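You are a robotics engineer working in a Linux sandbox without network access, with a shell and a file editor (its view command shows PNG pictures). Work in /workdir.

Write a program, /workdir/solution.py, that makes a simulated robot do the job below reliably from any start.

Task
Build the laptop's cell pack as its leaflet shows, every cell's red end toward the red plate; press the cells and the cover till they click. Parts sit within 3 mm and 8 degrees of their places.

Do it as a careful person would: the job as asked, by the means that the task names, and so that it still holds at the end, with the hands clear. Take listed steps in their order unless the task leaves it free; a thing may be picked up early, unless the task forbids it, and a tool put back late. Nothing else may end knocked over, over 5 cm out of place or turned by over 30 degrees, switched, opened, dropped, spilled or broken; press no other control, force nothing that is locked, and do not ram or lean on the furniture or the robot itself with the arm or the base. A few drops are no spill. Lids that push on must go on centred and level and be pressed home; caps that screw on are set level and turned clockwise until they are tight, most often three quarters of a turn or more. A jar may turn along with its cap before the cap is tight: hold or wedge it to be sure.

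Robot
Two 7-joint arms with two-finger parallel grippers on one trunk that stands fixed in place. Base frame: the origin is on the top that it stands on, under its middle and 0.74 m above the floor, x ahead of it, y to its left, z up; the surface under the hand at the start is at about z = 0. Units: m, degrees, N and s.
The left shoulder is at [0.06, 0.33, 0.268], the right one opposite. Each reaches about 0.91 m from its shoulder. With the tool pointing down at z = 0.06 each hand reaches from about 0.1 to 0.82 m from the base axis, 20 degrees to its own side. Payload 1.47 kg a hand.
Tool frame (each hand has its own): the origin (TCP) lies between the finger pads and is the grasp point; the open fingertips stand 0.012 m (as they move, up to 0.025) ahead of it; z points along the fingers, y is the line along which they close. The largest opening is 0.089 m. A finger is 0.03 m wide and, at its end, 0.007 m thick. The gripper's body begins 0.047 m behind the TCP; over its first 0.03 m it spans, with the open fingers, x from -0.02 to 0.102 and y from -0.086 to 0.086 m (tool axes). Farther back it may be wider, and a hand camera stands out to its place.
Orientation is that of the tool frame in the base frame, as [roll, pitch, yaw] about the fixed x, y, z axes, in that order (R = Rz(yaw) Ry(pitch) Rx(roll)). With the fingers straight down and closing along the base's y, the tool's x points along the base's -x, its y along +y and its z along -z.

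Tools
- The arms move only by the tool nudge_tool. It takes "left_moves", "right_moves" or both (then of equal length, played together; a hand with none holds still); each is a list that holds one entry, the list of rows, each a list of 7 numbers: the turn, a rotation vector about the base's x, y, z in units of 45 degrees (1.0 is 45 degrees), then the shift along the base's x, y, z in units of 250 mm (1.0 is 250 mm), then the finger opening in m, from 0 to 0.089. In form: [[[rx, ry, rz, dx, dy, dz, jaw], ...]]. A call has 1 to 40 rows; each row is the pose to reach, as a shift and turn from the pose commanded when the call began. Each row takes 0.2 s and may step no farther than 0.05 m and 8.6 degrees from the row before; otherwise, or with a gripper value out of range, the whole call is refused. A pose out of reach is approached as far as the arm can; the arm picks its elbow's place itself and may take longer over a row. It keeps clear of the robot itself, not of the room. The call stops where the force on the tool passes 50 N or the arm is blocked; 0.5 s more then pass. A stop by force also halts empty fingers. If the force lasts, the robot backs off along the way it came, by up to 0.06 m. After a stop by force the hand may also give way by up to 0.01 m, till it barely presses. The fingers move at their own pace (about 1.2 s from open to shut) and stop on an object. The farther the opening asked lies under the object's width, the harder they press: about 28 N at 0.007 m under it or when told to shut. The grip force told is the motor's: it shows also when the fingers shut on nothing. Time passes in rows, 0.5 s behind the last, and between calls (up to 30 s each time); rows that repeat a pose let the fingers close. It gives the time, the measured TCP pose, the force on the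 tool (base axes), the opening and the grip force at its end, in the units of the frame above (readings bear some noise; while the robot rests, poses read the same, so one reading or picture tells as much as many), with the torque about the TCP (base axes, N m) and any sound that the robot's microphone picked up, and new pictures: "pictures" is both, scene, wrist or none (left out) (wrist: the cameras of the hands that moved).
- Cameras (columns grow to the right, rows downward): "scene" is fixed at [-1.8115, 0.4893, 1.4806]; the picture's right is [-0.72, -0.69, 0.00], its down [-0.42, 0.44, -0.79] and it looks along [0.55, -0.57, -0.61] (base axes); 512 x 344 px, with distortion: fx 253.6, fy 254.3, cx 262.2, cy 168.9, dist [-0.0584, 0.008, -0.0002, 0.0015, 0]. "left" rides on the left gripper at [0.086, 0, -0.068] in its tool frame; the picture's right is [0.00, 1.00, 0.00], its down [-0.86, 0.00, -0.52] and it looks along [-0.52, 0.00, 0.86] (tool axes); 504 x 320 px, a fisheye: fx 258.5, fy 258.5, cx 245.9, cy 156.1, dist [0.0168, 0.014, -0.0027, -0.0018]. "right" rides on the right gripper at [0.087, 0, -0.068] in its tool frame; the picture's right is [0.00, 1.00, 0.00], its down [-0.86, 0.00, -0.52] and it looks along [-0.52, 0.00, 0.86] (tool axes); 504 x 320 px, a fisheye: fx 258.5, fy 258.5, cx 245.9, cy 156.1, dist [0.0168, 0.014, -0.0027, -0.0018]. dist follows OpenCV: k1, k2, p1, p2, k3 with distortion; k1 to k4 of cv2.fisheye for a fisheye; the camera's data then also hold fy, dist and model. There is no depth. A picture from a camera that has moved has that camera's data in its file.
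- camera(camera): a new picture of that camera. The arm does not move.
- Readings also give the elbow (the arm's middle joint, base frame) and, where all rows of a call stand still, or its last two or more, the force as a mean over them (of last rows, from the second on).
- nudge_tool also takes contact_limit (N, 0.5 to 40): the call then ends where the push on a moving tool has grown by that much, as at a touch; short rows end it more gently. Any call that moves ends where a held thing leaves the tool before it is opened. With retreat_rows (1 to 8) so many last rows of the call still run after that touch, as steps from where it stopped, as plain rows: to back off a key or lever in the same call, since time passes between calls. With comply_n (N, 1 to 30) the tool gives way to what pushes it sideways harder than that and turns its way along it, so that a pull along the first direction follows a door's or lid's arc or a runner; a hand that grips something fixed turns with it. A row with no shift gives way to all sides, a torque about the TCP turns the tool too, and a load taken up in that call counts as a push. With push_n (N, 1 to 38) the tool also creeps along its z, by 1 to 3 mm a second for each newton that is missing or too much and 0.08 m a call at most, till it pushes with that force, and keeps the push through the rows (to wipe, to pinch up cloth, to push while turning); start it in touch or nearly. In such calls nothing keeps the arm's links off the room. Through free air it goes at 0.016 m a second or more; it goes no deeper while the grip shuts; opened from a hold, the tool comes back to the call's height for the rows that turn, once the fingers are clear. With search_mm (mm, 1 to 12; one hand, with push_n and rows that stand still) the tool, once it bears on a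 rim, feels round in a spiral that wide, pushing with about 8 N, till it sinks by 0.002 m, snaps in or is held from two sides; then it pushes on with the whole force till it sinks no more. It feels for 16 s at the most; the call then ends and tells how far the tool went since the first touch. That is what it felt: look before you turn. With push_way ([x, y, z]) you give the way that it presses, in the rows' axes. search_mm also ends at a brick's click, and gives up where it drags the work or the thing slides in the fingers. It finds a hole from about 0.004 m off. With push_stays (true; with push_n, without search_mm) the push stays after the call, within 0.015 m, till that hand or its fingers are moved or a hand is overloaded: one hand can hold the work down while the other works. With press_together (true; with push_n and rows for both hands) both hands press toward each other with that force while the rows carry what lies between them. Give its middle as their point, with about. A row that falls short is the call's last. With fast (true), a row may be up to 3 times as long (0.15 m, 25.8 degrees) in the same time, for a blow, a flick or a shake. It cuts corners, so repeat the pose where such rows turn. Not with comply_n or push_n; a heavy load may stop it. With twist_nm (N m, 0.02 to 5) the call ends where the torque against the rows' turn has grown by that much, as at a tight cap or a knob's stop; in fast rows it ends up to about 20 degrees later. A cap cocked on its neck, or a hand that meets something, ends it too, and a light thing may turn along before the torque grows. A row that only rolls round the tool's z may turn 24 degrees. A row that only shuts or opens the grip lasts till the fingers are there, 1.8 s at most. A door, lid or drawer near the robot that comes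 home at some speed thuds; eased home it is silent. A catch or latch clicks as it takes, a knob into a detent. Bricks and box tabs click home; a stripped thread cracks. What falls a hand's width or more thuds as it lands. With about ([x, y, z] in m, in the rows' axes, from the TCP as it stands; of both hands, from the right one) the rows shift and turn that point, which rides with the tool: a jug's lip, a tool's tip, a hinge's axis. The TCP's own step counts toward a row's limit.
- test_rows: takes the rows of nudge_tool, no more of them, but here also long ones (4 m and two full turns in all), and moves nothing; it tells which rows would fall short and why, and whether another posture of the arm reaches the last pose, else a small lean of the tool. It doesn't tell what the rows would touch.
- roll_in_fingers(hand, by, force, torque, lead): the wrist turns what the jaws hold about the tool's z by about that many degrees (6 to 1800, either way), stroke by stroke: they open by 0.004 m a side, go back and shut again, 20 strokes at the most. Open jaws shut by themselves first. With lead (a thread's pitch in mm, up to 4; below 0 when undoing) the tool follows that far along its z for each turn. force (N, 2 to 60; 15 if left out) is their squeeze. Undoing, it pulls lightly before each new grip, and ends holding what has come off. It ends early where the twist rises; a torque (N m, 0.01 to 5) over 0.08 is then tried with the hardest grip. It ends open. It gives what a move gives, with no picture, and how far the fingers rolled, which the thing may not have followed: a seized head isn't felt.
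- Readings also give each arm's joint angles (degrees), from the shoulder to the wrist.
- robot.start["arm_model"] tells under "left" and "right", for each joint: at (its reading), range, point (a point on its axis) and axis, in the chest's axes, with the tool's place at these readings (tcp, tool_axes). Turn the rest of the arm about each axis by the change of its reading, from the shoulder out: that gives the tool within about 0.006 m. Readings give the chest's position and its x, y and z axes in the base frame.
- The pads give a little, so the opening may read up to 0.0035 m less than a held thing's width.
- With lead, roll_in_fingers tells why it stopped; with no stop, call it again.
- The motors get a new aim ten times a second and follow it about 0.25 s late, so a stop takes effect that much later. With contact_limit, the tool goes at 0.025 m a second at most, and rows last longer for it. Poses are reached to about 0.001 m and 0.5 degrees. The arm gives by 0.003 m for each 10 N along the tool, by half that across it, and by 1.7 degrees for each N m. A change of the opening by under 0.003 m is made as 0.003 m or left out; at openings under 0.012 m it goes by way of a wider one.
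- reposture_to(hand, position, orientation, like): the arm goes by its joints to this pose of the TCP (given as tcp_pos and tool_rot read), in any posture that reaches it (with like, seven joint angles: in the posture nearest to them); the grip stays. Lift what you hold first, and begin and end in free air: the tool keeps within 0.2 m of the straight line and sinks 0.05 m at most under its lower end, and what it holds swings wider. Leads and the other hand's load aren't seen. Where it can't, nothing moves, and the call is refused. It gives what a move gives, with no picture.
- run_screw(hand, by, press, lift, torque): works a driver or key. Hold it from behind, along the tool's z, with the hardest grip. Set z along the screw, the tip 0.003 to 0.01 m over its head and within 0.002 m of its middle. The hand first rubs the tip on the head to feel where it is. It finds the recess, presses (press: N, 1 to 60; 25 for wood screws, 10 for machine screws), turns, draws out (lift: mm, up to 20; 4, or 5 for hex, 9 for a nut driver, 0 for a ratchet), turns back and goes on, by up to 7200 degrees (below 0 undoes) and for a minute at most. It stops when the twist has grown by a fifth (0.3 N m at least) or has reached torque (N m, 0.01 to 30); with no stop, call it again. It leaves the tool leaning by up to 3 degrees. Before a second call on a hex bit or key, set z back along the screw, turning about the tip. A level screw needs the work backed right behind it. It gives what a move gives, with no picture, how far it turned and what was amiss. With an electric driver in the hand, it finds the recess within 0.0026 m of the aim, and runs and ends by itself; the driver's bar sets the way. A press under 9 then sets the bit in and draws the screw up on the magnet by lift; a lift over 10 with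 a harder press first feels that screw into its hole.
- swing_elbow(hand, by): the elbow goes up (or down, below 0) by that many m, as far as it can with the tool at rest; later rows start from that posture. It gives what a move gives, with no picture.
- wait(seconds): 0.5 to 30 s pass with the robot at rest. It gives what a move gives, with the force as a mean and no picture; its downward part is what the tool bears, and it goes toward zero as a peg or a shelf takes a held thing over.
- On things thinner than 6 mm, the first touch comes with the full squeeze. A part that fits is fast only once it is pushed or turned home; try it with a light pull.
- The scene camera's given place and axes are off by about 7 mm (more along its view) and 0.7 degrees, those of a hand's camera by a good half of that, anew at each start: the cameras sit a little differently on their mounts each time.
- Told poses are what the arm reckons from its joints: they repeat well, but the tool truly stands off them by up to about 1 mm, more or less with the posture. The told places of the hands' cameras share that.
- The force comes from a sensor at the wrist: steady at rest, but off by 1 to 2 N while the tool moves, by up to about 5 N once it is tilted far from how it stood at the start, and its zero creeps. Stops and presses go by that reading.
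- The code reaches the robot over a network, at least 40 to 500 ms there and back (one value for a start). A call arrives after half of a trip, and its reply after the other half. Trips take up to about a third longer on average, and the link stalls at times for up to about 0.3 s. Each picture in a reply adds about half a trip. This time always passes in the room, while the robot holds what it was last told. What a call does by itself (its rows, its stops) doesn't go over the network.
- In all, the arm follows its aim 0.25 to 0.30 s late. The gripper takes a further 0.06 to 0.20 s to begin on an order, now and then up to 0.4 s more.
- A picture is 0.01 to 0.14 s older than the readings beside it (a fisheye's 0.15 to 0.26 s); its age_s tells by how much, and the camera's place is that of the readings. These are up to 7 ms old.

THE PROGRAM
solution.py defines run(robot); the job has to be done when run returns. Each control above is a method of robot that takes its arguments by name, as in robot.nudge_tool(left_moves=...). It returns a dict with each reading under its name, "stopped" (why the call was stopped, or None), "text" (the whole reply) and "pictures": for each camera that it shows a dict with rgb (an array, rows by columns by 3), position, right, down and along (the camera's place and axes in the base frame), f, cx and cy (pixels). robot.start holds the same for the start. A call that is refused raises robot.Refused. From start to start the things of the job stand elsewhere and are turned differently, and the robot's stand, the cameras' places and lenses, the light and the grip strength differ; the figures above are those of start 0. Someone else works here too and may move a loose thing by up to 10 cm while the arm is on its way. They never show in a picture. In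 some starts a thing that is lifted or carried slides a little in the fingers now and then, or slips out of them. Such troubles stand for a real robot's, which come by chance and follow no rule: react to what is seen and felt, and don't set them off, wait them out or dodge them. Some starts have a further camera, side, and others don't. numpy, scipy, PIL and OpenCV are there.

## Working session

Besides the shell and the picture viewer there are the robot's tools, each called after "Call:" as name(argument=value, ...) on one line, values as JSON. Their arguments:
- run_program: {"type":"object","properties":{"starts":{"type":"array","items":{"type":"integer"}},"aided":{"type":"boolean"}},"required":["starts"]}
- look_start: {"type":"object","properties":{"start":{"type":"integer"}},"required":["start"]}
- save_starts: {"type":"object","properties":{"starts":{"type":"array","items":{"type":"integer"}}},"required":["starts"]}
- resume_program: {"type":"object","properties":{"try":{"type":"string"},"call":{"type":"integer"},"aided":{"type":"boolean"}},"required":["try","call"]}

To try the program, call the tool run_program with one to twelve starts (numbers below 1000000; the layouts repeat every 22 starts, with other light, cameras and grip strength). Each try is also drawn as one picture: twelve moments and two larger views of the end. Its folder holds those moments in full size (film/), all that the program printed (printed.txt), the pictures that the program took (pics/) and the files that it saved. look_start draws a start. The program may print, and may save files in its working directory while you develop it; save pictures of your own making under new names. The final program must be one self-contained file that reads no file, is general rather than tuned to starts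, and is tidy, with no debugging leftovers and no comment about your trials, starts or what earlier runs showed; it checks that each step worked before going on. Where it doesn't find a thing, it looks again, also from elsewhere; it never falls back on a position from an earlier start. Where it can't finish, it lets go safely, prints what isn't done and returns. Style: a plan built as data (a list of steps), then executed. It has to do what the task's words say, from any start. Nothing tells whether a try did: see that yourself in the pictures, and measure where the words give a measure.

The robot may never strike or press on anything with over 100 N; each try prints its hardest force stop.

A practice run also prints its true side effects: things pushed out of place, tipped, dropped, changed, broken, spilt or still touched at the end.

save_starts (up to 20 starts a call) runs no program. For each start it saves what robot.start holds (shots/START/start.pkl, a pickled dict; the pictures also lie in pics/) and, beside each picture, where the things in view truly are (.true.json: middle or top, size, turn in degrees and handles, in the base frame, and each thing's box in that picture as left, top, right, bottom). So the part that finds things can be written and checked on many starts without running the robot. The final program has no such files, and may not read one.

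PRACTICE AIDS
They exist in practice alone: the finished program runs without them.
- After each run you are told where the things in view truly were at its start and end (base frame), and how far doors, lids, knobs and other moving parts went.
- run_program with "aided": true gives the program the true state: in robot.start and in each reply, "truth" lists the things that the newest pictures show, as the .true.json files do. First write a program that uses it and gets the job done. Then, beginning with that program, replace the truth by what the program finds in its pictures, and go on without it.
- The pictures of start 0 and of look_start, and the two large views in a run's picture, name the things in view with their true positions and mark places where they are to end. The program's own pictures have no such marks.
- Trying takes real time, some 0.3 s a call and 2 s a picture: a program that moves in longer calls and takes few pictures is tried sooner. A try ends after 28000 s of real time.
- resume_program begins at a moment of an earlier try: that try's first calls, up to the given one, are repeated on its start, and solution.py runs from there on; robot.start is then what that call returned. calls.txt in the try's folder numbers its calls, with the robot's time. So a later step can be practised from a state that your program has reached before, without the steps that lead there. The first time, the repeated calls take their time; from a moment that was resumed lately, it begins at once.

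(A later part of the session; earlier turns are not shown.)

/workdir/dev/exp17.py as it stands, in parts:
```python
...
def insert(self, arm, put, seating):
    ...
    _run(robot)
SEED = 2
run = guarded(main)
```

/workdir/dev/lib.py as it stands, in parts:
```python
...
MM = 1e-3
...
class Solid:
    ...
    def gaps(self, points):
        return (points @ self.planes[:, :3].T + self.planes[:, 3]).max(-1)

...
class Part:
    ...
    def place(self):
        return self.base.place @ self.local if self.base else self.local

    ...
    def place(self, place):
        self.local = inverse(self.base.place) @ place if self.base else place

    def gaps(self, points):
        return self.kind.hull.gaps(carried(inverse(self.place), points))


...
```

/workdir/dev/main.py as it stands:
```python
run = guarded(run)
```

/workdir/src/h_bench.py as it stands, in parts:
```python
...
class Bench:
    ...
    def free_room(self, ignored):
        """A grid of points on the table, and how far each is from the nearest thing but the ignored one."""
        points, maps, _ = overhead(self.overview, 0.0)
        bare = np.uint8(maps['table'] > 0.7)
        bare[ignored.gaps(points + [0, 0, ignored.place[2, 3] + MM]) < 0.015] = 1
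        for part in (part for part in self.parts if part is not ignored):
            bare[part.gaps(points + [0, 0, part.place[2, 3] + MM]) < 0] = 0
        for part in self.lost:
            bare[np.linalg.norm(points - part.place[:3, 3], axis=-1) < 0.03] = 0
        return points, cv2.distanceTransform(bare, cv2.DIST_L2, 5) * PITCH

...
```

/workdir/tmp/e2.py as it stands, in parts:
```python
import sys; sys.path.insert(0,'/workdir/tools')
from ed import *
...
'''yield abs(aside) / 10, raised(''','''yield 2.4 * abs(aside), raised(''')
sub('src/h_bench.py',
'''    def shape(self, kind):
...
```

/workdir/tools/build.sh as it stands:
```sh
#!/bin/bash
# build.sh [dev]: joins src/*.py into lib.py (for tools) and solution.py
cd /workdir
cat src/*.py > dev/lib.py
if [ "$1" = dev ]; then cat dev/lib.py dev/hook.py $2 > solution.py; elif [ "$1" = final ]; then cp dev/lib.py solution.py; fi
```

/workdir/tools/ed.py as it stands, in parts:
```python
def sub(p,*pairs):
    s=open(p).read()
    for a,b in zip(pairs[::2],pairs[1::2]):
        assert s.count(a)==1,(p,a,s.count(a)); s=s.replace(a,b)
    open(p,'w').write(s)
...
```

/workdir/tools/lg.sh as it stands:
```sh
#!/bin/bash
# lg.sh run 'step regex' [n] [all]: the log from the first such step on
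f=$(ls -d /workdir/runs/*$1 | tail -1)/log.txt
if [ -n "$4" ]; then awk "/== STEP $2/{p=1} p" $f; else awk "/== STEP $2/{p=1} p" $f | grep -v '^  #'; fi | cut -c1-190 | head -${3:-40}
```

Call:
run_program(starts=[3,9,1,6], aided=true)

```text
start 3: the program ran to its end; ended at 870 s after 372 calls; force stops 0; side effects: none; picture: runs/048_start3/film.png
truly, at the start (base frame, m): lower battery shell middle [0.164, 0.032, 0.006], turned -114.0 degrees; black contact plate middle [0.373, 0.241, 0.014], turned -71.0 degrees; white contact plate middle [0.348, 0.317, 0.014], turned -71.0 degrees; white contact plate middle [0.386, 0.203, 0.014], turned -71.0 degrees; red contact plate middle [0.361, 0.279, 0.014], turned -71.0 degrees; green guard board middle [0.427, -0.135, 0.014], turned -90.0 degrees; green lithium cell middle [0.232, 0.372, 0.009], turned -26.0 degrees; green lithium cell middle [0.493, 0.265, 0.009], turned 88.0 degrees; green lithium cell middle [0.436, 0.004, 0.009], turned -153.0 degrees; green lithium cell middle [0.154, -0.186, 0.009], turned 16.0 degrees; green lithium cell middle [0.421, -0.312, 0.009], turned -95.0 degrees; green lithium cell middle [0.35, -0.202, 0.009], turned -20.0 degrees; battery cover middle [0.311, 0.039, 0.01], turned -88.0 degrees; battery leaflet middle [0.612, -0.089, 0.133], turned -94.0 degrees; pink plate rack middle [0.367, 0.26, 0.006], turned -71.0 degrees; pink board rack middle [0.427, -0.135, 0.006], turned -90.0 degrees
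truly, at the end (base frame, m): lower battery shell middle [0.164, 0.034, 0.006], turned -114.0 degrees; black contact plate middle [0.205, 0.129, 0.011], turned 66.0 degrees; white contact plate middle [0.348, 0.317, 0.014], turned -71.0 degrees; white contact plate middle [0.386, 0.203, 0.014], turned -71.0 degrees; red contact plate middle [0.12, -0.06, 0.011], turned -114.0 degrees; green guard board middle [0.186, 0.024, 0.012], turned -114.0 degrees; green lithium cell middle [0.232, 0.372, 0.009], turned -26.0 degrees; green lithium cell middle [0.493, 0.265, 0.009], turned 88.0 degrees; green lithium cell middle [0.233, -0.042, 0.009], turned -114.0 degrees; green lithium cell middle [0.154, -0.186, 0.009], turned 16.0 degrees; green lithium cell middle [0.403, 0.063, 0.009], turned -114.0 degrees; green lithium cell middle [0.35, -0.202, 0.009], turned -20.0 degrees; battery cover middle [0.445, 0.441, 0.01], turned -114.0 degrees; letter y keycap middle [0.326, -0.352, 0.006], turned 80.0 degrees; pink cell rest middle [0.258, -0.19, 0.004], turned -90.0 degrees; pink board rack middle [0.427, -0.135, 0.006], turned -90.0 degrees
red plate: the red plate has slipped out
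black plate: the black plate has slipped out
guard board: the guard board has slipped out
The pack is built.

start 9: the program ran to its end; ended at 1355 s after 707 calls; force stops 0; side effects: none; picture: runs/048_start9/film.png
truly, at the start (base frame, m): lower battery shell middle [0.254, -0.062, 0.006], turned -93.0 degrees; black contact plate middle [0.38, 0.133, 0.014], turned -91.0 degrees; white contact plate middle [0.381, 0.213, 0.014], turned -91.0 degrees; white contact plate middle [0.379, 0.093, 0.014], turned -91.0 degrees; red contact plate middle [0.38, 0.173, 0.014], turned -91.0 degrees; green guard board middle [0.352, -0.307, 0.014], turned -92.0 degrees; green lithium cell middle [0.306, 0.298, 0.009], turned -33.0 degrees; green lithium cell middle [0.468, 0.298, 0.009], turned -52.0 degrees; green lithium cell middle [0.153, 0.108, 0.009], turned -59.0 degrees; green lithium cell middle [0.109, -0.191, 0.009], turned -115.0 degrees; green lithium cell middle [0.174, -0.209, 0.009], turned -56.0 degrees; green lithium cell middle [0.226, -0.36, 0.014], turned -84.0 degrees; battery cover middle [0.361, -0.071, 0.01], turned -91.0 degrees; pink plate rack middle [0.38, 0.153, 0.006], turned -91.0 degrees; battery leaflet middle [0.61, -0.02, 0.133], turned -71.0 degrees; pink board rack middle [0.352, -0.307, 0.006], turned -92.0 degrees
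truly, at the end (base frame, m): lower battery shell middle [0.253, -0.061, 0.006], turned -92.0 degrees; black contact plate middle [0.255, 0.042, 0.011], turned -92.0 degrees; white contact plate middle [0.382, 0.213, 0.014], turned -91.0 degrees; white contact plate middle [0.379, 0.093, 0.014], turned -91.0 degrees; red contact plate middle [0.248, -0.164, 0.011], turned 88.0 degrees; green guard board middle [0.277, -0.062, 0.012], turned -92.0 degrees; green lithium cell middle [0.306, 0.298, 0.009], turned -33.0 degrees; green lithium cell middle [0.444, 0.009, 0.009], turned -92.0 degrees; green lithium cell middle [0.153, 0.108, 0.009], turned -59.0 degrees; green lithium cell middle [0.17, 0.008, 0.009], turned -92.0 degrees; green lithium cell middle [0.445, -0.076, 0.009], turned -92.0 degrees; green lithium cell middle [0.226, -0.36, 0.014], turned -84.0 degrees; battery cover middle [0.361, 0.43, 0.01], turned -92.0 degrees; pink board rack middle [0.351, -0.307, 0.006], turned -92.0 degrees; pink cell rest middle [0.262, -0.288, 0.004], turned -95.0 degrees; letter y keycap middle [0.326, -0.452, 0.006], turned 80.0 degrees
red plate: the left hand was stopped in row 1 (left hand): the held thing left the tool; the commanded pose is now the measured one
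red plate: the red plate is not where it was
red plate: the red plate is not where it was
red plate: the red plate has slipped out
red plate: the left arm was stopped on its way: stopped (left hand): the held thing left the tool; the commanded pose is now the measured one
red plate: the left arm was stopped on its way: stopped (left hand): the held thing left the tool; the commanded pose is now the measured one
black plate: the right arm finds no free way
guard board: the guard board has slipped out
guard board: the left arm was stopped on its way: stopped (left hand): the held thing left the tool; the commanded pose is now the measured one
guard board: the left arm was stopped on its way: stopped (left hand): the held thing left the tool; the commanded pose is now the measured one
guard board: the left arm was stopped on its way: stopped (left hand): the held thing left the tool; the commanded pose is now the measured one
guard board: the left arm was stopped on its way: stopped (left hand): the held thing left the tool; the commanded pose is now the measured one
guard board: the guard board is not between the fingers
guard board: the guard board is not between the fingers
guard board: the right hand was stopped in row 2 (right hand): the held thing left the tool; the commanded pose is now the measured one
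The pack is built.

start 1: the program ran to its end; ended at 953 s after 492 calls; force stops 0; side effects: none; picture: runs/048_start1/film.png
truly, at the start (base frame, m): lower battery shell middle [0.275, -0.031, 0.006], turned -97.0 degrees; black contact plate middle [0.36, 0.18, 0.014], turned -97.0 degrees; white contact plate middle [0.37, 0.259, 0.014], turned -97.0 degrees; white contact plate middle [0.355, 0.14, 0.014], turned -97.0 degrees; red contact plate middle [0.365, 0.22, 0.014], turned -97.0 degrees; green guard board middle [0.349, -0.245, 0.014], turned -78.0 degrees; green lithium cell middle [0.515, 0.198, 0.009], turned 109.0 degrees; green lithium cell middle [0.227, 0.359, 0.009], turned 107.0 degrees; green lithium cell middle [0.157, -0.013, 0.009], turned -117.0 degrees; green lithium cell middle [0.437, -0.231, 0.009], turned 29.0 degrees; green lithium cell middle [0.435, -0.134, 0.009], turned -164.0 degrees; green lithium cell middle [0.191, -0.291, 0.012], turned -49.0 degrees; battery cover middle [0.449, 0.079, 0.01], turned -90.0 degrees; pink plate rack middle [0.363, 0.2, 0.006], turned -97.0 degrees; pink cell rest middle [0.258, 0.2, 0.004], turned -90.0 degrees; pink board rack middle [0.349, -0.245, 0.006], turned -78.0 degrees
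truly, at the end (base frame, m): lower battery shell middle [0.274, -0.03, 0.006], turned -96.0 degrees; black contact plate middle [0.284, 0.073, 0.011], turned 84.0 degrees; white contact plate middle [0.37, 0.259, 0.014], turned -97.0 degrees; white contact plate middle [0.355, 0.14, 0.014], turned -97.0 degrees; red contact plate middle [0.261, -0.132, 0.011], turned 84.0 degrees; green guard board middle [0.298, -0.032, 0.012], turned -96.0 degrees; green lithium cell middle [0.515, 0.198, 0.009], turned 109.0 degrees; green lithium cell middle [0.227, 0.359, 0.009], turned 107.0 degrees; green lithium cell middle [0.157, -0.013, 0.009], turned -117.0 degrees; green lithium cell middle [0.361, -0.108, 0.009], turned -96.0 degrees; green lithium cell middle [0.359, -0.024, 0.009], turned -97.0 degrees; green lithium cell middle [0.191, -0.291, 0.012], turned -49.0 degrees; battery cover middle [0.449, 0.079, 0.01], turned -90.0 degrees; letter y keycap middle [0.326, -0.402, 0.006], turned 80.0 degrees; letter c keycap middle [0.322, -0.456, 0.006], turned -96.0 degrees; letter m keycap middle [0.274, -0.402, 0.006], turned -105.0 degrees
red plate: the red plate has slipped out
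red plate: the left hand was stopped in row 3 (left hand): the held thing left the tool; the commanded pose is now the measured one
black plate: the black plate has slipped out
guard board: the guard board has slipped out
guard board: the right arm was stopped on its way: stopped (right hand): the held thing left the tool; the commanded pose is now the measured one
The pack is built.

start 6: the program ran to its end; ended at 1339 s after 786 calls; force stops 0; side effects: none; picture: runs/048_start6/film.png
truly, at the start (base frame, m): lower battery shell middle [0.197, 0.356, 0.006], turned -100.0 degrees; black contact plate middle [0.367, 0.559, 0.014], turned -112.0 degrees; white contact plate middle [0.397, 0.633, 0.014], turned -112.0 degrees; red contact plate middle [0.382, 0.596, 0.014], turned -112.0 degrees; green guard board middle [0.38, 0.072, 0.014], turned -89.0 degrees; green lithium cell middle [0.219, 0.705, 0.009], turned -104.0 degrees; green lithium cell middle [0.446, 0.415, 0.009], turned -168.0 degrees; green lithium cell middle [0.139, 0.526, 0.014], turned -26.0 degrees; green lithium cell middle [0.41, 0.172, 0.009], turned -11.0 degrees; green lithium cell middle [0.169, 0.158, 0.009], turned -116.0 degrees; green lithium cell middle [0.162, 0.003, 0.009], turned -56.0 degrees; battery cover middle [0.331, 0.33, 0.01], turned -74.0 degrees; pink cell rest middle [0.161, 0.571, 0.004], turned -116.0 degrees; pink board rack middle [0.38, 0.072, 0.006], turned -89.0 degrees; letter y keycap middle [0.326, -0.052, 0.006], turned 80.0 degrees; enter keycap middle [0.369, -0.163, 0.006], turned -84.0 degrees
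truly, at the end (base frame, m): lower battery shell middle [0.229, 0.356, 0.006], turned -89.0 degrees; black contact plate middle [0.225, 0.46, 0.011], turned 91.0 degrees; white contact plate middle [0.397, 0.633, 0.014], turned -112.0 degrees; white contact plate middle [0.352, 0.522, 0.014], turned -112.0 degrees; red contact plate middle [0.231, 0.253, 0.011], turned -89.0 degrees; green guard board middle [0.501, 0.077, 0.001], turned 90.0 degrees; green lithium cell middle [0.219, 0.705, 0.009], turned -104.0 degrees; green lithium cell middle [0.446, 0.415, 0.009], turned -168.0 degrees; green lithium cell middle [0.445, 0.229, 0.009], turned -88.0 degrees; green lithium cell middle [0.169, 0.158, 0.009], turned -116.0 degrees; green lithium cell middle [0.162, 0.003, 0.009], turned -56.0 degrees; battery cover middle [0.55, 0.061, 0.01], turned -88.0 degrees
red plate: the red plate has slipped out
black plate: the black plate has slipped out
guard board: the guard board has slipped out
Not done: guard board
```

```bash
cd /workdir; tools/lg.sh 048_start6 'guard' 400 | grep -v 'strays\|STEP\|track\|recover' | cut -c1-140 | head -24
```

```text
 take guard board (379.7 71.3 14.0|-88.9) right grasp (0.0 0.0 28.0|180.0) lean -0 0 open 20 cost 0.0 0.4 ['3.5']
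!! DROP guard board beside cover (548.8 59.5 9.6|-88.7) (509.4 76.7 14.0|90.1)
!! TROUBLE in advance : the guard board has slipped out
!! stray guard board lying (500.8 76.0 1.0|90.0) t0 raw z0.9 ERR[-0.17 -0.96  0.  ] tilt90
 take cover (549.1 58.9 10.0|-89.0) left grasp (0.0 0.0 18.0|-0.0) lean -0 0 open 76 cost 0.0 0.7 []
 lay_down
 take cover (548.8 59.8 9.9|-89.1) left grasp (0.0 0.0 18.0|-0.0) lean -0 0 open 76 cost 0.0 0.5 []
 lay_down
 take cover (549.0 60.0 10.0|-89.1) left grasp (0.0 0.0 18.0|-0.0) lean -0 0 open 76 cost 0.0 0.5 []
 lay_down
 take cover (549.0 59.8 9.9|-89.1) left grasp (0.0 0.0 18.0|-0.0) lean -0 0 open 76 cost 0.0 0.5 []
 lay_down
 take cover (549.3 59.9 10.1|-89.1) left grasp (0.0 0.0 18.0|-0.0) lean -0 0 open 76 cost 0.0 0.5 []
 lay_down
 take cover (549.1 60.0 9.7|-89.0) left grasp (0.0 0.0 18.0|-0.0) lean -0 0 open 76 cost 0.0 0.5 []
 lay_down
 take cover (548.9 59.7 9.8|-89.0) left grasp (0.0 0.0 18.0|-0.0) lean -0 0 open 76 cost 0.0 0.5 []
 lay_down
 take cover (549.4 60.0 9.9|-89.0) left grasp (0.0 0.0 18.0|-0.0) lean -0 0 open 76 cost 0.0 0.5 []
 lay_down
 take cover (549.0 60.5 9.9|-89.0) left grasp (0.0 0.0 18.0|-0.0) lean -0 0 open 76 cost 0.0 0.5 []
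 lay_down
 take cover (549.2 59.9 9.8|-89.0) left grasp (0.0 0.0 18.0|-0.0) lean -0 0 open 76 cost 0.0 0.5 []
 lay_down
```

```bash
cd /workdir; tools/lg.sh 048_start9 'guard' 400 | grep -v 'strays\|STEP\|track\|recover\|!! STOP' | cut -c1-130 | head -40
```

```text
 take guard board (352.1 -307.2 14.0|-91.6) right grasp (0.0 0.0 28.0|180.0) lean -0 0 open 20 cost 0.0 0.6 ['0.6']
!! DROP guard board beside cell (109.2 -193.2 9.2|-114.8) (126.4 -201.8 14.0|-111.6)
!! TROUBLE in advance : the guard board has slipped out
!! stray guard board lying (130.4 -201.9 1.0|-107.2) t0 raw z1.2 ERR[-0.62  1.07  0.  ] tilt90
 take cell (174.0 -208.4 9.2|-56.6) left grasp (0.0 0.0 20.5|180.0) lean -0 0 open 36 cost 0.0 1.9 []
 lay_down
 take cell (108.3 -190.7 9.2|-115.7) left grasp (0.0 0.0 20.5|180.0) lean -0 0 open 36 cost 0.1 1.6 []
 lay_down
!! TROUBLE in travel : the left arm was stopped on its way: stopped (left hand): the held thing left the tool; the commanded pose 
 search
   register cell ['(304.6 297.6 9.2|-33.0)', '(442.9 8.8 9.2|-92.0)', '(152.7 105.4 9.2|-58.8)', '(225.7 -361.1 9.2|-83.1)', '(444
 take cell (109.6 -188.6 9.2|-115.3) left grasp (0.0 0.0 20.5|180.0) lean -0 0 open 36 cost 0.1 1.4 []
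 lay_down
 take guard board (130.4 -201.9 1.0|-107.2) left grasp (0.0 0.0 23.5|180.0) lean -0 0 open 26 cost 0.0 1.9 []
 upend
!! TROUBLE in travel : the left arm was stopped on its way: stopped (left hand): the held thing left the tool; the commanded pose 
!! stray guard board lying (152.1 -70.7 1.0|149.8) t0 raw z1.9 ERR[0.07 0.34 0.  ] tilt90
 take guard board (152.1 -70.7 1.0|149.8) left grasp (-0.0 0.0 23.5|180.0) lean -0 0 open 26 cost 0.0 0.5 []
 upend
!! TROUBLE in travel : the left arm was stopped on its way: stopped (left hand): the held thing left the tool; the commanded pose 
!! stray guard board lying (139.7 -86.1 1.0|139.5) t0 raw z1.0 ERR[-0.25 -0.09  0.  ] tilt90
 take guard board (139.7 -86.1 1.0|139.5) left grasp (-0.0 0.0 23.5|-180.0) lean -0 0 open 26 cost 0.0 0.5 []
 upend
!! TROUBLE in travel : the left arm was stopped on its way: stopped (left hand): the held thing left the tool; the commanded pose 
!! stray guard board lying (304.2 160.4 6.1|46.5) t8 raw z6.6 ERR[-0.79  0.37  0.14] tilt95
 take guard board (304.2 160.4 6.1|46.5) left grasp (-2.1 -1.1 24.1|-179.5) lean -5 2 open 26 cost 0.8 0.3 []
!! stray guard board lying (305.5 154.2 5.9|35.8) t6 raw z6.0 ERR[-0.47  0.19 -0.12] tilt94
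!! TROUBLE in take : the guard board is not between the fingers
 take guard board (305.5 154.2 5.9|35.8) left grasp (-2.2 -1.8 24.3|0.3) lean 5 -4 open 26 cost 1.3 0.9 []
!! stray guard board lying (304.5 150.2 5.8|29.9) t6 raw z6.3 ERR[-0.49  0.23 -0.19] tilt93
!! TROUBLE in take : the guard board is not between the fingers
 take guard board (304.5 150.2 5.8|29.9) right grasp (-2.0 1.3 22.6|-179.7) lean -5 -3 open 22 cost 0.5 1.8 []
 upend
 lay_down
!! stray guard board inverted (464.2 -178.2 9.0|88.4) t0 raw z9.0 ERR[-0.79 -0.22  0.  ] tilt180
 take guard board (464.2 -178.2 9.0|88.4) right grasp (0.0 0.0 28.0|-180.0) lean -0 -0 open 20 cost 0.0 0.4 []
!! TROUBLE in move : the right hand was stopped in row 2 (right hand): the held thing left the tool; the commanded pose is now the
!! stray guard board lying (477.3 -177.2 1.0|88.8) t0 raw z1.4 ERR[-0.69 -0.15  0.  ] tilt90
 take guard board (477.3 -177.2 1.0|88.8) right grasp (0.0 0.0 23.5|0.0) lean -0 0 open 26 cost 0.0 0.5 []
 upend
```

```bash
cd /workdir; for f in runs/03[5-9]*/log.txt runs/04*/log.txt; do awk -v f=$(basename $(dirname $f)) '/ take /{k=($2=="guard")?"board":"plate"} /^ upend/{n=1; c=0; next} n&&/^  #/{c++; last=$0} n&&/TROUBLE| lay_down| insert/{ r=($0~/TROUBLE/)?"LOST":"ok"; if (r=="LOST") {sub(/.*->/,"",last); print k, r, f, c, substr(last,1,50)} else print k, r; n=0}' $f; done | sort | uniq -c
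```

```text
      1 board LOST 037_start20 2  [ 324.3 -263.4  122.4] g7.1 F[-1.   0.1 -0.4]  ST
      1 board LOST 037_start21 1  [ 358.7 -230.5   87. ] g8.0 F[ 0.8 -0.5 -0.2]  ST
      1 board LOST 037_start21 1  [ 429.7 -221.9  118.8] g9.7 F[ 0.3  0.1 -0.9] thu
      1 board LOST 037_start21 6  [ 300.2 -330.1  299.2] g0.0 F[ 0.6 -0.3 -0.5]  
      1 board LOST 037_start21 6  [ 450.4 -329.9  299.3] g0.0 F[ 0.9 -0.4 -0.6]  
      1 board LOST 047_start3 3  [296.4 242.8 159.8] g4.0 F[-0.5  1.7 -0.6]  STOP 
      1 board LOST 048_start9 1  [ 165.8 -122.6  104.2] g7.3 F[ 0.2  1.  -1.1]  ST
      1 board LOST 048_start9 1  [159.4 -60.   94.3] g8.0 F[ 0.1  0.6 -1.1]  STOP 
      1 board LOST 048_start9 1  [217.5  34.  136.5] g6.7 F[0.3 0.  0.7]  STOP sto
     17 board ok
      1 plate LOST 037_start20 1  [336.4 -52.8 104.6] g6.9 F[-1.5 -0.1  0.3] thud S
      1 plate LOST 037_start20 3  [337.1 299.8 194.6] g6.4 F[-0.8  0.1  2.4] thud S
      1 plate LOST 038_start18 1  [364.4 346.7 147.1] g6.7 F[-0.1 -0.5 -0.3]  STOP 
      1 plate LOST 048_start9 2  [315.7 153.5  92.4] g5.3 F[ 0.8  1.  -0.7]  STOP 
     38 plate ok
```

```bash
cd /workdir; python3 - <<'E'
import sys; sys.path.insert(0,'/workdir/tools')
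from ed import *
sub('src/h_bench.py',
'''        bare[ignored.gaps(points + [0, 0, ignored.place[2, 3] + MM]) < 0.015] = 1
        for part in (part for part in self.parts if part is not ignored):
            bare[part.gaps(points + [0, 0, part.place[2, 3] + MM]) < 0] = 0
''','''        bare[ignored.gaps(points + [0, 0, ignored.place[2, 3]]) < 0.015] = 1
        for part in (part for part in self.parts if part is not ignored):
            bare[part.gaps(points + [0, 0, part.place[2, 3]]) < MM] = 0
''')
E
sed -i 's/^SEED = 2/SEED = 3/' dev/exp17.py; tools/build.sh dev dev/exp17.py; tools/lg.sh 048_start6 'red' 400 | grep -v 'strays\|STEP\|track\|recover\|!! STOP' | cut -c1-130 | head -24
```

```text
   racked [('red plate', '(20.0 0.0 13.8|-90.0)'), ('white plate', '(60.0 0.0 13.8|-90.0)'), ('black plate', '(-20.0 0.0 13.8|-90.
 take red plate (382.7 595.3 13.8|-22.4) left grasp (0.0 0.0 27.2|-0.0) lean -0 0 open 18 cost 0.0 0.1 ['3.7']
!! DROP red plate beside cover (330.0 330.3 10.0|-73.8) (374.8 315.7 14.0|108.3)
!! TROUBLE in advance : the red plate has slipped out
!! stray red plate lying (382.7 318.1 1.4|108.2) t0 raw z1.8 ERR[-0.25  0.08 -0.6 ] tilt90
 take cover (331.1 329.6 10.0|-74.0) left grasp (0.0 0.0 18.0|-0.0) lean -0 0 open 76 cost 0.0 0.9 []
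 lay_down
 take red plate (382.7 318.1 1.4|108.2) left grasp (0.0 0.0 23.1|-180.0) lean -0 0 open 26 cost 0.0 1.1 []
 upend
#125 reposture_to REFUSED it found no way there; nothing moved [  83.   16.  -33.  143.  -51.  126. -116.]
 lay_down
!! stray red plate standing (444.3 229.0 8.8|91.1) t0 raw z8.4 ERR[ 0.3   0.01 -0.2 ] tilt180
 take red plate (444.3 229.0 8.8|91.1) right grasp (0.0 0.0 27.2|-0.0) lean -0 0 open 18 cost 0.0 2.5 ['0.6']
 insert
   book red plate ERR[-0.7 -0.4 0.3|-0.4] tilt180
 press_home
   over right (103.5 -2.0 44.6|90.0) lean 0
 take black plate (367.4 558.4 13.8|-22.1) left grasp (0.0 0.0 27.2|-0.0) lean -0 0 open 18 cost 0.0 0.5 ['2.7']
!! DROP black plate beside cell (408.1 172.8 9.2|-11.4) (409.5 152.9 14.0|169.0)
!! TROUBLE in advance : the black plate has slipped out
!! stray black plate lying (406.4 143.8 1.4|-11.4) t0 raw z0.8 
 take cell (409.7 171.5 9.2|-11.6) left grasp (0.0 0.0 20.5|-0.0) lean -0 0 open 36 cost 0.3 1.0 []
 lay_down
 take black plate (406.4 143.8 1.4|-11.4) left grasp (0.0 0.0 21.1|-90.0) lean -0 0 open 55 cost 1.0 0.6 []
```

Call:
run_program(starts=[6,13,2], aided=true)

```text
start 6: the program ran to its end; ended at 773 s after 415 calls; force stops 0; side effects: none; picture: runs/049_start6/film.png
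truly, at the start (base frame, m): lower battery shell middle [0.197, 0.356, 0.006], turned -100.0 degrees; black contact plate middle [0.367, 0.559, 0.014], turned -112.0 degrees; white contact plate middle [0.397, 0.633, 0.014], turned -112.0 degrees; red contact plate middle [0.382, 0.596, 0.014], turned -112.0 degrees; green guard board middle [0.38, 0.072, 0.014], turned -89.0 degrees; green lithium cell middle [0.219, 0.705, 0.009], turned -104.0 degrees; green lithium cell middle [0.446, 0.415, 0.009], turned -168.0 degrees; green lithium cell middle [0.139, 0.526, 0.014], turned -26.0 degrees; green lithium cell middle [0.41, 0.172, 0.009], turned -11.0 degrees; green lithium cell middle [0.169, 0.158, 0.009], turned -116.0 degrees; green lithium cell middle [0.162, 0.003, 0.009], turned -56.0 degrees; battery cover middle [0.331, 0.33, 0.01], turned -74.0 degrees; pink cell rest middle [0.161, 0.571, 0.004], turned -116.0 degrees; pink board rack middle [0.38, 0.072, 0.006], turned -89.0 degrees; letter y keycap middle [0.326, -0.052, 0.006], turned 80.0 degrees; enter keycap middle [0.369, -0.163, 0.006], turned -84.0 degrees
truly, at the end (base frame, m): lower battery shell middle [0.229, 0.356, 0.006], turned -89.0 degrees; black contact plate middle [0.225, 0.46, 0.011], turned 91.0 degrees; white contact plate middle [0.397, 0.633, 0.014], turned -112.0 degrees; white contact plate middle [0.352, 0.522, 0.014], turned -112.0 degrees; red contact plate middle [0.23, 0.253, 0.011], turned -89.0 degrees; green guard board middle [0.253, 0.357, 0.012], turned -88.0 degrees; green lithium cell middle [0.445, 0.25, 0.009], turned -88.0 degrees; green lithium cell middle [0.446, 0.415, 0.009], turned -168.0 degrees; green lithium cell middle [0.139, 0.526,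 0.014], turned -26.0 degrees; green lithium cell middle [0.41, 0.172, 0.009], turned -11.0 degrees; green lithium cell middle [0.169, 0.158, 0.009], turned -116.0 degrees; green lithium cell middle [0.162, 0.003, 0.009], turned -56.0 degrees; battery cover middle [0.645, 0.061, 0.01], turned -92.0 degrees
red plate: the red plate has slipped out
black plate: the black plate has slipped out
guard board: the guard board has slipped out
guard board: the cover is not where it was
guard board: the guard board has slipped out
The pack is built.

start 13: the program ran to its end; ended at 939 s after 388 calls; force stops 0; side effects: none; picture: runs/049_start13/film.png
truly, at the start (base frame, m): lower battery shell middle [0.22, 0.342, 0.006], turned -76.0 degrees; black contact plate middle [0.351, 0.524, 0.014], turned -91.0 degrees; white contact plate middle [0.353, 0.604, 0.014], turned -91.0 degrees; white contact plate middle [0.35, 0.484, 0.014], turned -91.0 degrees; red contact plate middle [0.352, 0.564, 0.014], turned -91.0 degrees; green guard board middle [0.403, 0.091, 0.014], turned -118.0 degrees; green lithium cell middle [0.082, 0.596, 0.009], turned -22.0 degrees; green lithium cell middle [0.165, 0.502, 0.009], turned 143.0 degrees; green lithium cell middle [0.464, 0.508, 0.009], turned -131.0 degrees; green lithium cell middle [0.098, 0.187, 0.009], turned 0.0 degrees; green lithium cell middle [0.146, 0.094, 0.009], turned 106.0 degrees; green lithium cell middle [0.447, 0.223, 0.009], turned 142.0 degrees; battery cover middle [0.349, 0.283, 0.01], turned -88.0 degrees; pink board rack middle [0.403, 0.091, 0.006], turned -118.0 degrees; battery leaflet middle [0.624, 0.227, 0.133], turned -87.0 degrees; letter y keycap middle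 [0.326, -0.052, 0.006], turned 80.0 degrees
truly, at the end (base frame, m): lower battery shell middle [0.25, 0.343, 0.006], turned -83.0 degrees; black contact plate middle [0.237, 0.446, 0.011], turned 97.0 degrees; white contact plate middle [0.35, 0.484, 0.014], turned -91.0 degrees; red contact plate middle [0.26, 0.24, 0.011], turned 96.0 degrees; green guard board middle [0.273, 0.346, 0.012], turned -83.0 degrees; green lithium cell middle [0.082, 0.596, 0.009], turned -22.0 degrees; green lithium cell middle [0.165, 0.502, 0.009], turned 143.0 degrees; green lithium cell middle [0.444, 0.315, 0.009], turned -84.0 degrees; green lithium cell middle [0.381, -0.022, 0.009], turned -83.0 degrees; green lithium cell middle [0.146, 0.094, 0.009], turned 106.0 degrees; green lithium cell middle [0.447, 0.223, 0.009], turned 142.0 degrees; battery cover middle [0.612, 0.609, 0.01], turned -83.0 degrees; pink cell rest middle [0.26, 0.546, 0.004], turned -93.0 degrees; pink plate rack middle [0.352, 0.544, 0.006], turned -91.0 degrees
shell: the shell is not where it was
red plate: the red plate has slipped out
black plate: the black plate has slipped out
guard board: the guard board has slipped out
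The pack is built.

start 2: the program ran to its end; ended at 930 s after 474 calls; force stops 0; side effects: none; picture: runs/049_start2/film.png
truly, at the start (base frame, m): lower battery shell middle [0.213, 0.35, 0.006], turned -98.0 degrees; black contact plate middle [0.358, 0.498, 0.014], turned -87.0 degrees; white contact plate middle [0.354, 0.578, 0.014], turned -87.0 degrees; white contact plate middle [0.36, 0.458, 0.014], turned -87.0 degrees; red contact plate middle [0.356, 0.538, 0.014], turned -87.0 degrees; green guard board middle [0.354, 0.102, 0.014], turned -98.0 degrees; green lithium cell middle [0.17, 0.54, 0.009], turned -18.0 degrees; green lithium cell middle [0.457, 0.525, 0.009], turned -18.0 degrees; green lithium cell middle [0.481, 0.331, 0.009], turned -65.0 degrees; green lithium cell middle [0.337, 0.224, 0.009], turned 17.0 degrees; green lithium cell middle [0.143, 0.151, 0.009], turned -124.0 degrees; green lithium cell middle [0.226, 0.229, 0.009], turned -5.0 degrees; battery cover middle [0.466, 0.07, 0.01], turned -94.0 degrees; pink plate rack middle [0.357, 0.518, 0.006], turned -87.0 degrees; pink cell rest middle [0.258, 0.55, 0.004], turned -90.0 degrees; pink board rack middle [0.354, 0.102, 0.006], turned -98.0 degrees
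truly, at the end (base frame, m): lower battery shell middle [0.247, 0.35, 0.006], turned -90.0 degrees; white contact plate middle [0.354, 0.578, 0.014], turned -87.0 degrees; white contact plate middle [0.36, 0.458, 0.014], turned -87.0 degrees; red contact plate middle [0.247, 0.247, 0.011], turned -90.0 degrees; green guard board middle [0.271, 0.35, 0.012], turned -90.0 degrees; green lithium cell middle [0.17, 0.54, 0.009], turned -18.0 degrees; green lithium cell middle [0.339, 0.294, 0.009], turned -89.0 degrees; green lithium cell middle [0.481, 0.331, 0.009], turned -65.0 degrees; green lithium cell middle [0.401, 0.23, 0.009], turned -89.0 degrees; green lithium cell middle [0.143, 0.151, 0.009], turned -124.0 degrees; green lithium cell middle [0.226, 0.228, 0.009], turned -5.0 degrees; battery cover middle [0.466, 0.07, 0.01], turned -94.0 degrees
red plate: the red plate has slipped out
black plate: the black plate has slipped out
guard board: the guard board has slipped out
The pack is built.
```

```bash
cd /workdir; cp -r src tmp/src_v8; tools/build.sh dev dev/main.py; python3 tools/unused.py
```

```text
unused globally: ['_', 'run']
undefined: set()
long: [] blank3: 0
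```

Call:
run_program(starts=[46,47,48,49,50,51,52,53], aided=true)

```text
start 46: the program ran to its end; ended at 792 s after 433 calls; force stops 0; side effects: none; picture: runs/050_start46/film.png
truly, at the start (base frame, m): lower battery shell middle [0.213, 0.349, 0.006], turned -98.0 degrees; black contact plate middle [0.358, 0.498, 0.014], turned -87.0 degrees; white contact plate middle [0.354, 0.578, 0.014], turned -87.0 degrees; white contact plate middle [0.361, 0.458, 0.014], turned -87.0 degrees; red contact plate middle [0.356, 0.538, 0.014], turned -87.0 degrees; green guard board middle [0.354, 0.102, 0.014], turned -98.0 degrees; green lithium cell middle [0.17, 0.54, 0.009], turned -18.0 degrees; green lithium cell middle [0.457, 0.525, 0.009], turned -18.0 degrees; green lithium cell middle [0.482, 0.331, 0.009], turned -65.0 degrees; green lithium cell middle [0.338, 0.223, 0.009], turned 17.0 degrees; green lithium cell middle [0.143, 0.151, 0.009], turned -124.0 degrees; green lithium cell middle [0.226, 0.228, 0.009], turned -5.0 degrees; battery cover middle [0.466, 0.07, 0.01], turned -94.0 degrees; pink plate rack middle [0.357, 0.518, 0.006], turned -87.0 degrees; pink board rack middle [0.354, 0.102, 0.006], turned -98.0 degrees; letter y keycap middle [0.326, -0.052, 0.006], turned 80.0 degrees
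truly, at the end (base frame, m): lower battery shell middle [0.246, 0.365, 0.006], turned -90.0 degrees; black contact plate middle [0.246, 0.468, 0.011], turned -90.0 degrees; white contact plate middle [0.244, 0.399, 0.011], turned -90.0 degrees; white contact plate middle [0.244, 0.33, 0.011], turned -90.0 degrees; red contact plate middle [0.244, 0.261, 0.011], turned -90.0 degrees; green guard board middle [0.27, 0.365, 0.012], turned -90.0 degrees; green lithium cell middle [0.233, 0.365, 0.012], turned -90.0 degrees; green lithium cell middle [0.255, 0.434, 0.012], turned -90.0 degrees; green lithium cell middle [0.233, 0.434, 0.012], turned -90.0 degrees; green lithium cell middle [0.255, 0.365, 0.012], turned -90.0 degrees; green lithium cell middle [0.255, 0.296, 0.012], turned -90.0 degrees; green lithium cell middle [0.233, 0.296, 0.012], turned -90.0 degrees; battery cover middle [0.246, 0.365, 0.015], turned -90.0 degrees
The pack is built.

start 47: the program ran to its end; ended at 2134 s after 1147 calls; force stops 0; side effects: none; picture: runs/050_start47/film.png
truly, at the start (base frame, m): lower battery shell middle [0.164, 0.032, 0.006], turned -114.0 degrees; black contact plate middle [0.373, 0.241, 0.014], turned -71.0 degrees; white contact plate middle [0.348, 0.317, 0.014], turned -71.0 degrees; white contact plate middle [0.386, 0.203, 0.014], turned -71.0 degrees; red contact plate middle [0.36, 0.279, 0.014], turned -71.0 degrees; green guard board middle [0.427, -0.135, 0.014], turned -90.0 degrees; green lithium cell middle [0.232, 0.372, 0.009], turned -26.0 degrees; green lithium cell middle [0.492, 0.265, 0.009], turned 88.0 degrees; green lithium cell middle [0.436, 0.004, 0.009], turned -153.0 degrees; green lithium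 cell middle [0.154, -0.186, 0.009], turned 16.0 degrees; green lithium cell middle [0.421, -0.312, 0.009], turned -95.0 degrees; green lithium cell middle [0.35, -0.202, 0.009], turned -20.0 degrees; battery cover middle [0.311, 0.039, 0.01], turned -87.0 degrees; battery leaflet middle [0.612, -0.089, 0.133], turned -94.0 degrees; pink board rack middle [0.427, -0.135, 0.006], turned -90.0 degrees; pink plate rack middle [0.367, 0.26, 0.006], turned -71.0 degrees
truly, at the end (base frame, m): lower battery shell middle [0.164, 0.034, 0.006], turned -115.0 degrees; black contact plate middle [0.205, 0.129, 0.011], turned -114.0 degrees; white contact plate middle [0.18, 0.064, 0.011], turned 66.0 degrees; white contact plate middle [0.148, 0.003, 0.011], turned 65.0 degrees; red contact plate middle [0.119, -0.06, 0.011], turned -114.0 degrees; green guard board middle [0.416, 0.072, 0.009], turned -113.0 degrees; green lithium cell middle [0.232, 0.372, 0.009], turned -26.0 degrees; green lithium cell middle [0.492, 0.265, 0.009], turned 88.0 degrees; green lithium cell middle [0.436, 0.004, 0.009], turned -153.0 degrees; green lithium cell middle [0.154, -0.186, 0.009], turned 16.0 degrees; green lithium cell middle [0.421, -0.312, 0.009], turned -95.0 degrees; green lithium cell middle [0.35, -0.202, 0.009], turned -20.0 degrees; battery cover middle [0.311, 0.039, 0.01], turned -87.0 degrees
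black plate: the black plate is not where it was
guard board: the guard board does not go in
guard board: the guard board does not go in
guard board: the guard board does not go in
guard board: the guard board does not go in
guard board: the guard board does not go in
guard board: the guard board does not go in
guard board: the guard board does not go in
guard board: the guard board does not go in
guard board: the guard board does not go in
guard board: the guard board does not go in
guard board: the guard board does not go in
guard board: the guard board does not go in
guard board: the guard board could not be taken where it was
guard board: the guard board could not be taken where it was
guard board: the guard board could not be taken where it was
guard board: the guard board could not be taken where it was
guard board: the guard board could not be taken where it was
guard board: the guard board could not be taken where it was
Not done: guard board, cell 1, cell 2, cell 3, cell 4, cell 5, cell 6, cover

start 48: the program ran to its end; ended at 646 s after 382 calls; force stops 0; side effects: none; picture: runs/050_start48/film.png
truly, at the start (base frame, m): lower battery shell middle [0.257, 0.334, 0.006], turned -81.0 degrees; black contact plate middle [0.356, 0.544, 0.014], turned -96.0 degrees; white contact plate middle [0.364, 0.624, 0.014], turned -96.0 degrees; white contact plate middle [0.352, 0.505, 0.014], turned -96.0 degrees; red contact plate middle [0.36, 0.584, 0.014], turned -96.0 degrees; green guard board middle [0.401, 0.124, 0.014], turned -117.0 degrees; green lithium cell middle [0.521, 0.517, 0.009], turned -151.0 degrees; green lithium cell middle [0.163, 0.457, 0.009], turned 62.0 degrees; green lithium cell middle [0.444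, 0.378, 0.009], turned 71.0 degrees; green lithium cell middle [0.106, 0.013, 0.009], turned 119.0 degrees; green lithium cell middle [0.166, 0.23, 0.009], turned 117.0 degrees; green lithium cell middle [0.156, 0.136, 0.009], turned -167.0 degrees; battery cover middle [0.366, 0.332, 0.01], turned -96.0 degrees; pink board rack middle [0.401, 0.124, 0.006], turned -117.0 degrees; pink plate rack middle [0.358, 0.564, 0.006], turned -96.0 degrees; letter y keycap middle [0.326, -0.052, 0.006], turned 80.0 degrees
truly, at the end (base frame, m): lower battery shell middle [0.257, 0.338, 0.006], turned -81.0 degrees; black contact plate middle [0.24, 0.44, 0.011], turned -81.0 degrees; white contact plate middle [0.25, 0.372, 0.011], turned -81.0 degrees; white contact plate middle [0.261, 0.303, 0.011], turned -81.0 degrees; red contact plate middle [0.272, 0.235, 0.011], turned -81.0 degrees; green guard board middle [0.281, 0.342, 0.012], turned -81.0 degrees; green lithium cell middle [0.256, 0.268, 0.012], turned -81.0 degrees; green lithium cell middle [0.245, 0.336, 0.012], turned -81.0 degrees; green lithium cell middle [0.256, 0.408, 0.012], turned -81.0 degrees; green lithium cell middle [0.234, 0.404, 0.012], turned -81.0 degrees; green lithium cell middle [0.267, 0.34, 0.012], turned -81.0 degrees; green lithium cell middle [0.278, 0.271, 0.012], turned -81.0 degrees; battery cover middle [0.257, 0.338, 0.015], turned -81.0 degrees
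The pack is built.

start 49: the program ran to its end; ended at 1135 s after 533 calls; force stops 0; side effects: none; picture: runs/050_start49/film.png
truly, at the start (base frame, m): lower battery shell middle [0.303, -0.094, 0.006], turned -97.0 degrees; black contact plate middle [0.407, 0.144, 0.014], turned -81.0 degrees; white contact plate middle [0.393, 0.223, 0.014], turned -81.0 degrees; white contact plate middle [0.413, 0.104, 0.014], turned -81.0 degrees; red contact plate middle [0.4, 0.183, 0.014], turned -81.0 degrees; green guard board middle [0.362, -0.296, 0.014], turned -95.0 degrees; green lithium cell middle [0.055, 0.165, 0.009], turned 57.0 degrees; green lithium cell middle [0.162, 0.201, 0.009], turned -51.0 degrees; green lithium cell middle [0.362, 0.071, 0.009], turned -116.0 degrees; green lithium cell middle [0.19, -0.022, 0.009], turned -178.0 degrees; green lithium cell middle [0.466, -0.306, 0.009], turned 137.0 degrees; green lithium cell middle [0.21, -0.367, 0.012], turned 157.0 degrees; battery cover middle [0.438, -0.083, 0.01], turned -112.0 degrees; pink plate rack middle [0.403, 0.164, 0.006], turned -81.0 degrees; pink cell rest middle [0.258, 0.15, 0.004], turned -90.0 degrees; pink board rack middle [0.362, -0.296, 0.006], turned -95.0 degrees
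truly, at the end (base frame, m): lower battery shell middle [0.248, -0.08, 0.006], turned -118.0 degrees; black contact plate middle [0.297, 0.011, 0.011], turned -118.0 degrees; white contact plate middle [0.263, -0.049, 0.011], turned -118.0 degrees; white contact plate middle [0.232, -0.11, 0.011], turned -118.0 degrees; red contact plate middle [0.198, -0.171, 0.011], turned -118.0 degrees; green guard board middle [0.27, -0.091, 0.012], turned -118.0 degrees; green lithium cell middle [0.237, -0.074, 0.012], turned -118.0 degrees; green lithium cell middle [0.205, -0.135, 0.012], turned -118.0 degrees; green lithium cell middle [0.225, -0.146, 0.012], turned -118.0 degrees; green lithium cell middle [0.257, -0.085, 0.012], turned -118.0 degrees; green lithium cell middle [0.289, -0.024, 0.012], turned -118.0 degrees; green lithium cell middle [0.269, -0.013, 0.012], turned -118.0 degrees; battery cover middle [0.248, -0.08, 0.015], turned 62.0 degrees; pink board rack middle [0.362, -0.296, 0.006], turned -95.0 degrees; pink cell rest middle [0.274, -0.311, 0.004], turned -93.0 degrees; battery leaflet middle [0.626, -0.109, 0.133], turned -89.0 degrees
first white plate: the left hand was stopped in row 4 (left hand): the held thing left the tool; the commanded pose is now the measured one
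first white plate: the white plate is not where it was
first white plate: the white plate is not where it was
first white plate: the white plate is not where it was
first white plate: the white plate could not be taken where it was
first white plate: the shell is not where it was
cell 2: the cell has moved
cell 6: the left hand falls short
cover: the cover does not go in
The pack is built.

start 50: the program ran to its end; ended at 961 s after 546 calls; force stops 0; side effects: none; picture: runs/050_start50/film.png
truly, at the start (base frame, m): lower battery shell middle [0.196, 0.356, 0.006], turned -100.0 degrees; black contact plate middle [0.367, 0.559, 0.014], turned -112.0 degrees; white contact plate middle [0.397, 0.633, 0.014], turned -112.0 degrees; white contact plate middle [0.352, 0.522, 0.014], turned -112.0 degrees; red contact plate middle [0.382, 0.596, 0.014], turned -112.0 degrees; green guard board middle [0.38, 0.072, 0.014], turned -89.0 degrees; green lithium cell middle [0.219, 0.705, 0.009], turned -104.0 degrees; green lithium cell middle [0.446, 0.415, 0.009], turned -168.0 degrees; green lithium cell middle [0.139, 0.526, 0.014], turned -26.0 degrees; green lithium cell middle [0.41, 0.173, 0.009], turned -11.0 degrees; green lithium cell middle [0.169, 0.159, 0.009], turned -116.0 degrees; green lithium cell middle [0.162, 0.003, 0.009], turned -56.0 degrees; battery cover middle [0.331, 0.33, 0.01], turned -74.0 degrees; pink board rack middle [0.38, 0.072, 0.006], turned -89.0 degrees; letter y keycap middle [0.326, -0.052, 0.006], turned 80.0 degrees; pink cell rest middle [0.258, 0.11, 0.004], turned -90.0 degrees
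truly, at the end (base frame, m): lower battery shell middle [0.23, 0.342, 0.006], turned -88.0 degrees; black contact plate middle [0.225, 0.445, 0.011], turned -88.0 degrees; white contact plate middle [0.226, 0.376, 0.011], turned -88.0 degrees; white contact plate middle [0.229, 0.308, 0.011], turned -88.0 degrees; red contact plate middle [0.232, 0.239, 0.011], turned -88.0 degrees; green guard board middle [0.254, 0.343, 0.012], turned -88.0 degrees; green lithium cell middle [0.237, 0.411, 0.012], turned -88.0 degrees; green lithium cell middle [0.217, 0.342, 0.012], turned -88.0 degrees; green lithium cell middle [0.215, 0.411, 0.012], turned -88.0 degrees; green lithium cell middle [0.239, 0.343, 0.012], turned -88.0 degrees; green lithium cell middle [0.242, 0.274, 0.012], turned -88.0 degrees; green lithium cell middle [0.22, 0.273, 0.012], turned -88.0 degrees; battery cover middle [0.23, 0.342, 0.015], turned -88.0 degrees
black plate: the left arm was stopped on its way: stopped (left hand): the held thing left the tool; the commanded pose is now the measured one
guard board: the right hand was stopped in row 4 (right hand): the held thing left the tool; the commanded pose is now the measured one
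cell 1: the right hand was stopped in row 2 (right hand): the held thing left the tool; the commanded pose is now the measured one
The pack is built.

start 51: the program ran to its end; ended at 619 s after 375 calls; force stops 0; side effects: none; picture: runs/050_start51/film.png
truly, at the start (base frame, m): lower battery shell middle [0.292, -0.088, 0.006], turned -62.0 degrees; black contact plate middle [0.353, 0.15, 0.014], turned -87.0 degrees; white contact plate middle [0.348, 0.23, 0.014], turned -87.0 degrees; white contact plate middle [0.355, 0.11, 0.014], turned -87.0 degrees; red contact plate middle [0.35, 0.19, 0.014], turned -87.0 degrees; green guard board middle [0.42, -0.252, 0.014], turned -102.0 degrees; green lithium cell middle [0.149, 0.232, 0.009], turned -88.0 degrees; green lithium cell middle [0.438, 0.219, 0.009], turned 99.0 degrees; green lithium cell middle [0.091, -0.045, 0.009], turned -140.0 degrees; green lithium cell middle [0.163, -0.135, 0.009], turned -64.0 degrees; green lithium cell middle [0.411, -0.378, 0.009], turned -29.0 degrees; green lithium cell middle [0.148, -0.244, 0.009], turned 94.0 degrees; battery cover middle [0.437, -0.041, 0.01], turned 89.0 degrees; pink board rack middle [0.42, -0.252, 0.006], turned -102.0 degrees; battery leaflet middle [0.618, -0.088, 0.133], turned -97.0 degrees; pink cell rest middle [0.258, -0.29, 0.004], turned -90.0 degrees
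truly, at the end (base frame, m): lower battery shell middle [0.291, -0.089, 0.006], turned -62.0 degrees; battery cover middle [0.291, -0.089, 0.015], turned -62.0 degrees; pink plate rack middle [0.351, 0.17, 0.006], turned -87.0 degrees; pink cell rest middle [0.258, 0.15, 0.004], turned -90.0 degrees
cell 3: the right hand was stopped in row 1 (right hand): the held thing left the tool; the commanded pose is now the measured one
The pack is built.

start 52: the program ran to its end; ended at 622 s after 361 calls; force stops 0; side effects: none; picture: runs/050_start52/film.png
truly, at the start (base frame, m): lower battery shell middle [0.269, 0.316, 0.006], turned -86.0 degrees; black contact plate middle [0.386, 0.515, 0.014], turned -97.0 degrees; white contact plate middle [0.396, 0.594, 0.014], turned -97.0 degrees; white contact plate middle [0.381, 0.475, 0.014], turned -97.0 degrees; red contact plate middle [0.391, 0.555, 0.014], turned -97.0 degrees; green guard board middle [0.351, 0.112, 0.014], turned -92.0 degrees; green lithium cell middle [0.179, 0.714, 0.009], turned 97.0 degrees; green lithium cell middle [0.402, 0.725, 0.009], turned 75.0 degrees; green lithium cell middle [0.187, 0.379, 0.009], turned 92.0 degrees; green lithium cell middle [0.537, 0.182, 0.009], turned 6.0 degrees; green lithium cell middle [0.439, 0.226, 0.009], turned 136.0 degrees; battery cover middle [0.355, 0.33, 0.01], turned -88.0 degrees; pink board rack middle [0.351, 0.112, 0.006], turned -92.0 degrees; letter y keycap middle [0.326, -0.052, 0.006], turned 80.0 degrees; letter c keycap middle [0.322, -0.106, 0.006], turned -96.0 degrees; letter m keycap middle [0.274, -0.052, 0.006], turned -105.0 degrees
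truly, at the end (base frame, m): lower battery shell middle [0.267, 0.317, 0.006], turned -86.0 degrees; battery cover middle [0.267, 0.317, 0.015], turned -86.0 degrees; pink cell rest middle [0.258, 0.55, 0.004], turned -90.0 degrees; pink plate rack middle [0.389, 0.536, 0.006], turned -97.0 degrees; battery leaflet middle [0.629, 0.446, 0.133], turned -101.0 degrees
The pack is built.

start 53: the program ran to its end; ended at 767 s after 388 calls; force stops 0; side effects: none; picture: runs/050_start53/film.png
truly, at the start (base frame, m): lower battery shell middle [0.254, -0.062, 0.006], turned -93.0 degrees; black contact plate middle [0.38, 0.133, 0.014], turned -91.0 degrees; white contact plate middle [0.381, 0.213, 0.014], turned -91.0 degrees; white contact plate middle [0.379, 0.093, 0.014], turned -91.0 degrees; red contact plate middle [0.38, 0.173, 0.014], turned -91.0 degrees; green guard board middle [0.352, -0.307, 0.014], turned -92.0 degrees; green lithium cell middle [0.306, 0.298, 0.009], turned -33.0 degrees; green lithium cell middle [0.468, 0.298, 0.009], turned -52.0 degrees; green lithium cell middle [0.153, 0.108, 0.009], turned -59.0 degrees; green lithium cell middle [0.109, -0.191, 0.009], turned -115.0 degrees; green lithium cell middle [0.174, -0.209, 0.009], turned -56.0 degrees; green lithium cell middle [0.226, -0.36, 0.014], turned -84.0 degrees; battery cover middle [0.361, -0.071, 0.01], turned -91.0 degrees; pink plate rack middle [0.38, 0.153, 0.006], turned -91.0 degrees; pink board rack middle [0.352, -0.307, 0.006], turned -92.0 degrees; battery leaflet middle [0.61, -0.02, 0.133], turned -71.0 degrees
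truly, at the end (base frame, m): lower battery shell middle [0.255, -0.062, 0.006], turned -93.0 degrees; battery cover middle [0.255, -0.062, 0.015], turned -93.0 degrees; pink plate rack middle [0.38, 0.153, 0.006], turned -91.0 degrees; pink cell rest middle [0.263, 0.162, 0.004], turned -90.0 degrees; battery leaflet middle [0.61, -0.02, 0.133], turned -71.0 degrees
cell 6: the left hand falls short
The pack is built.
```

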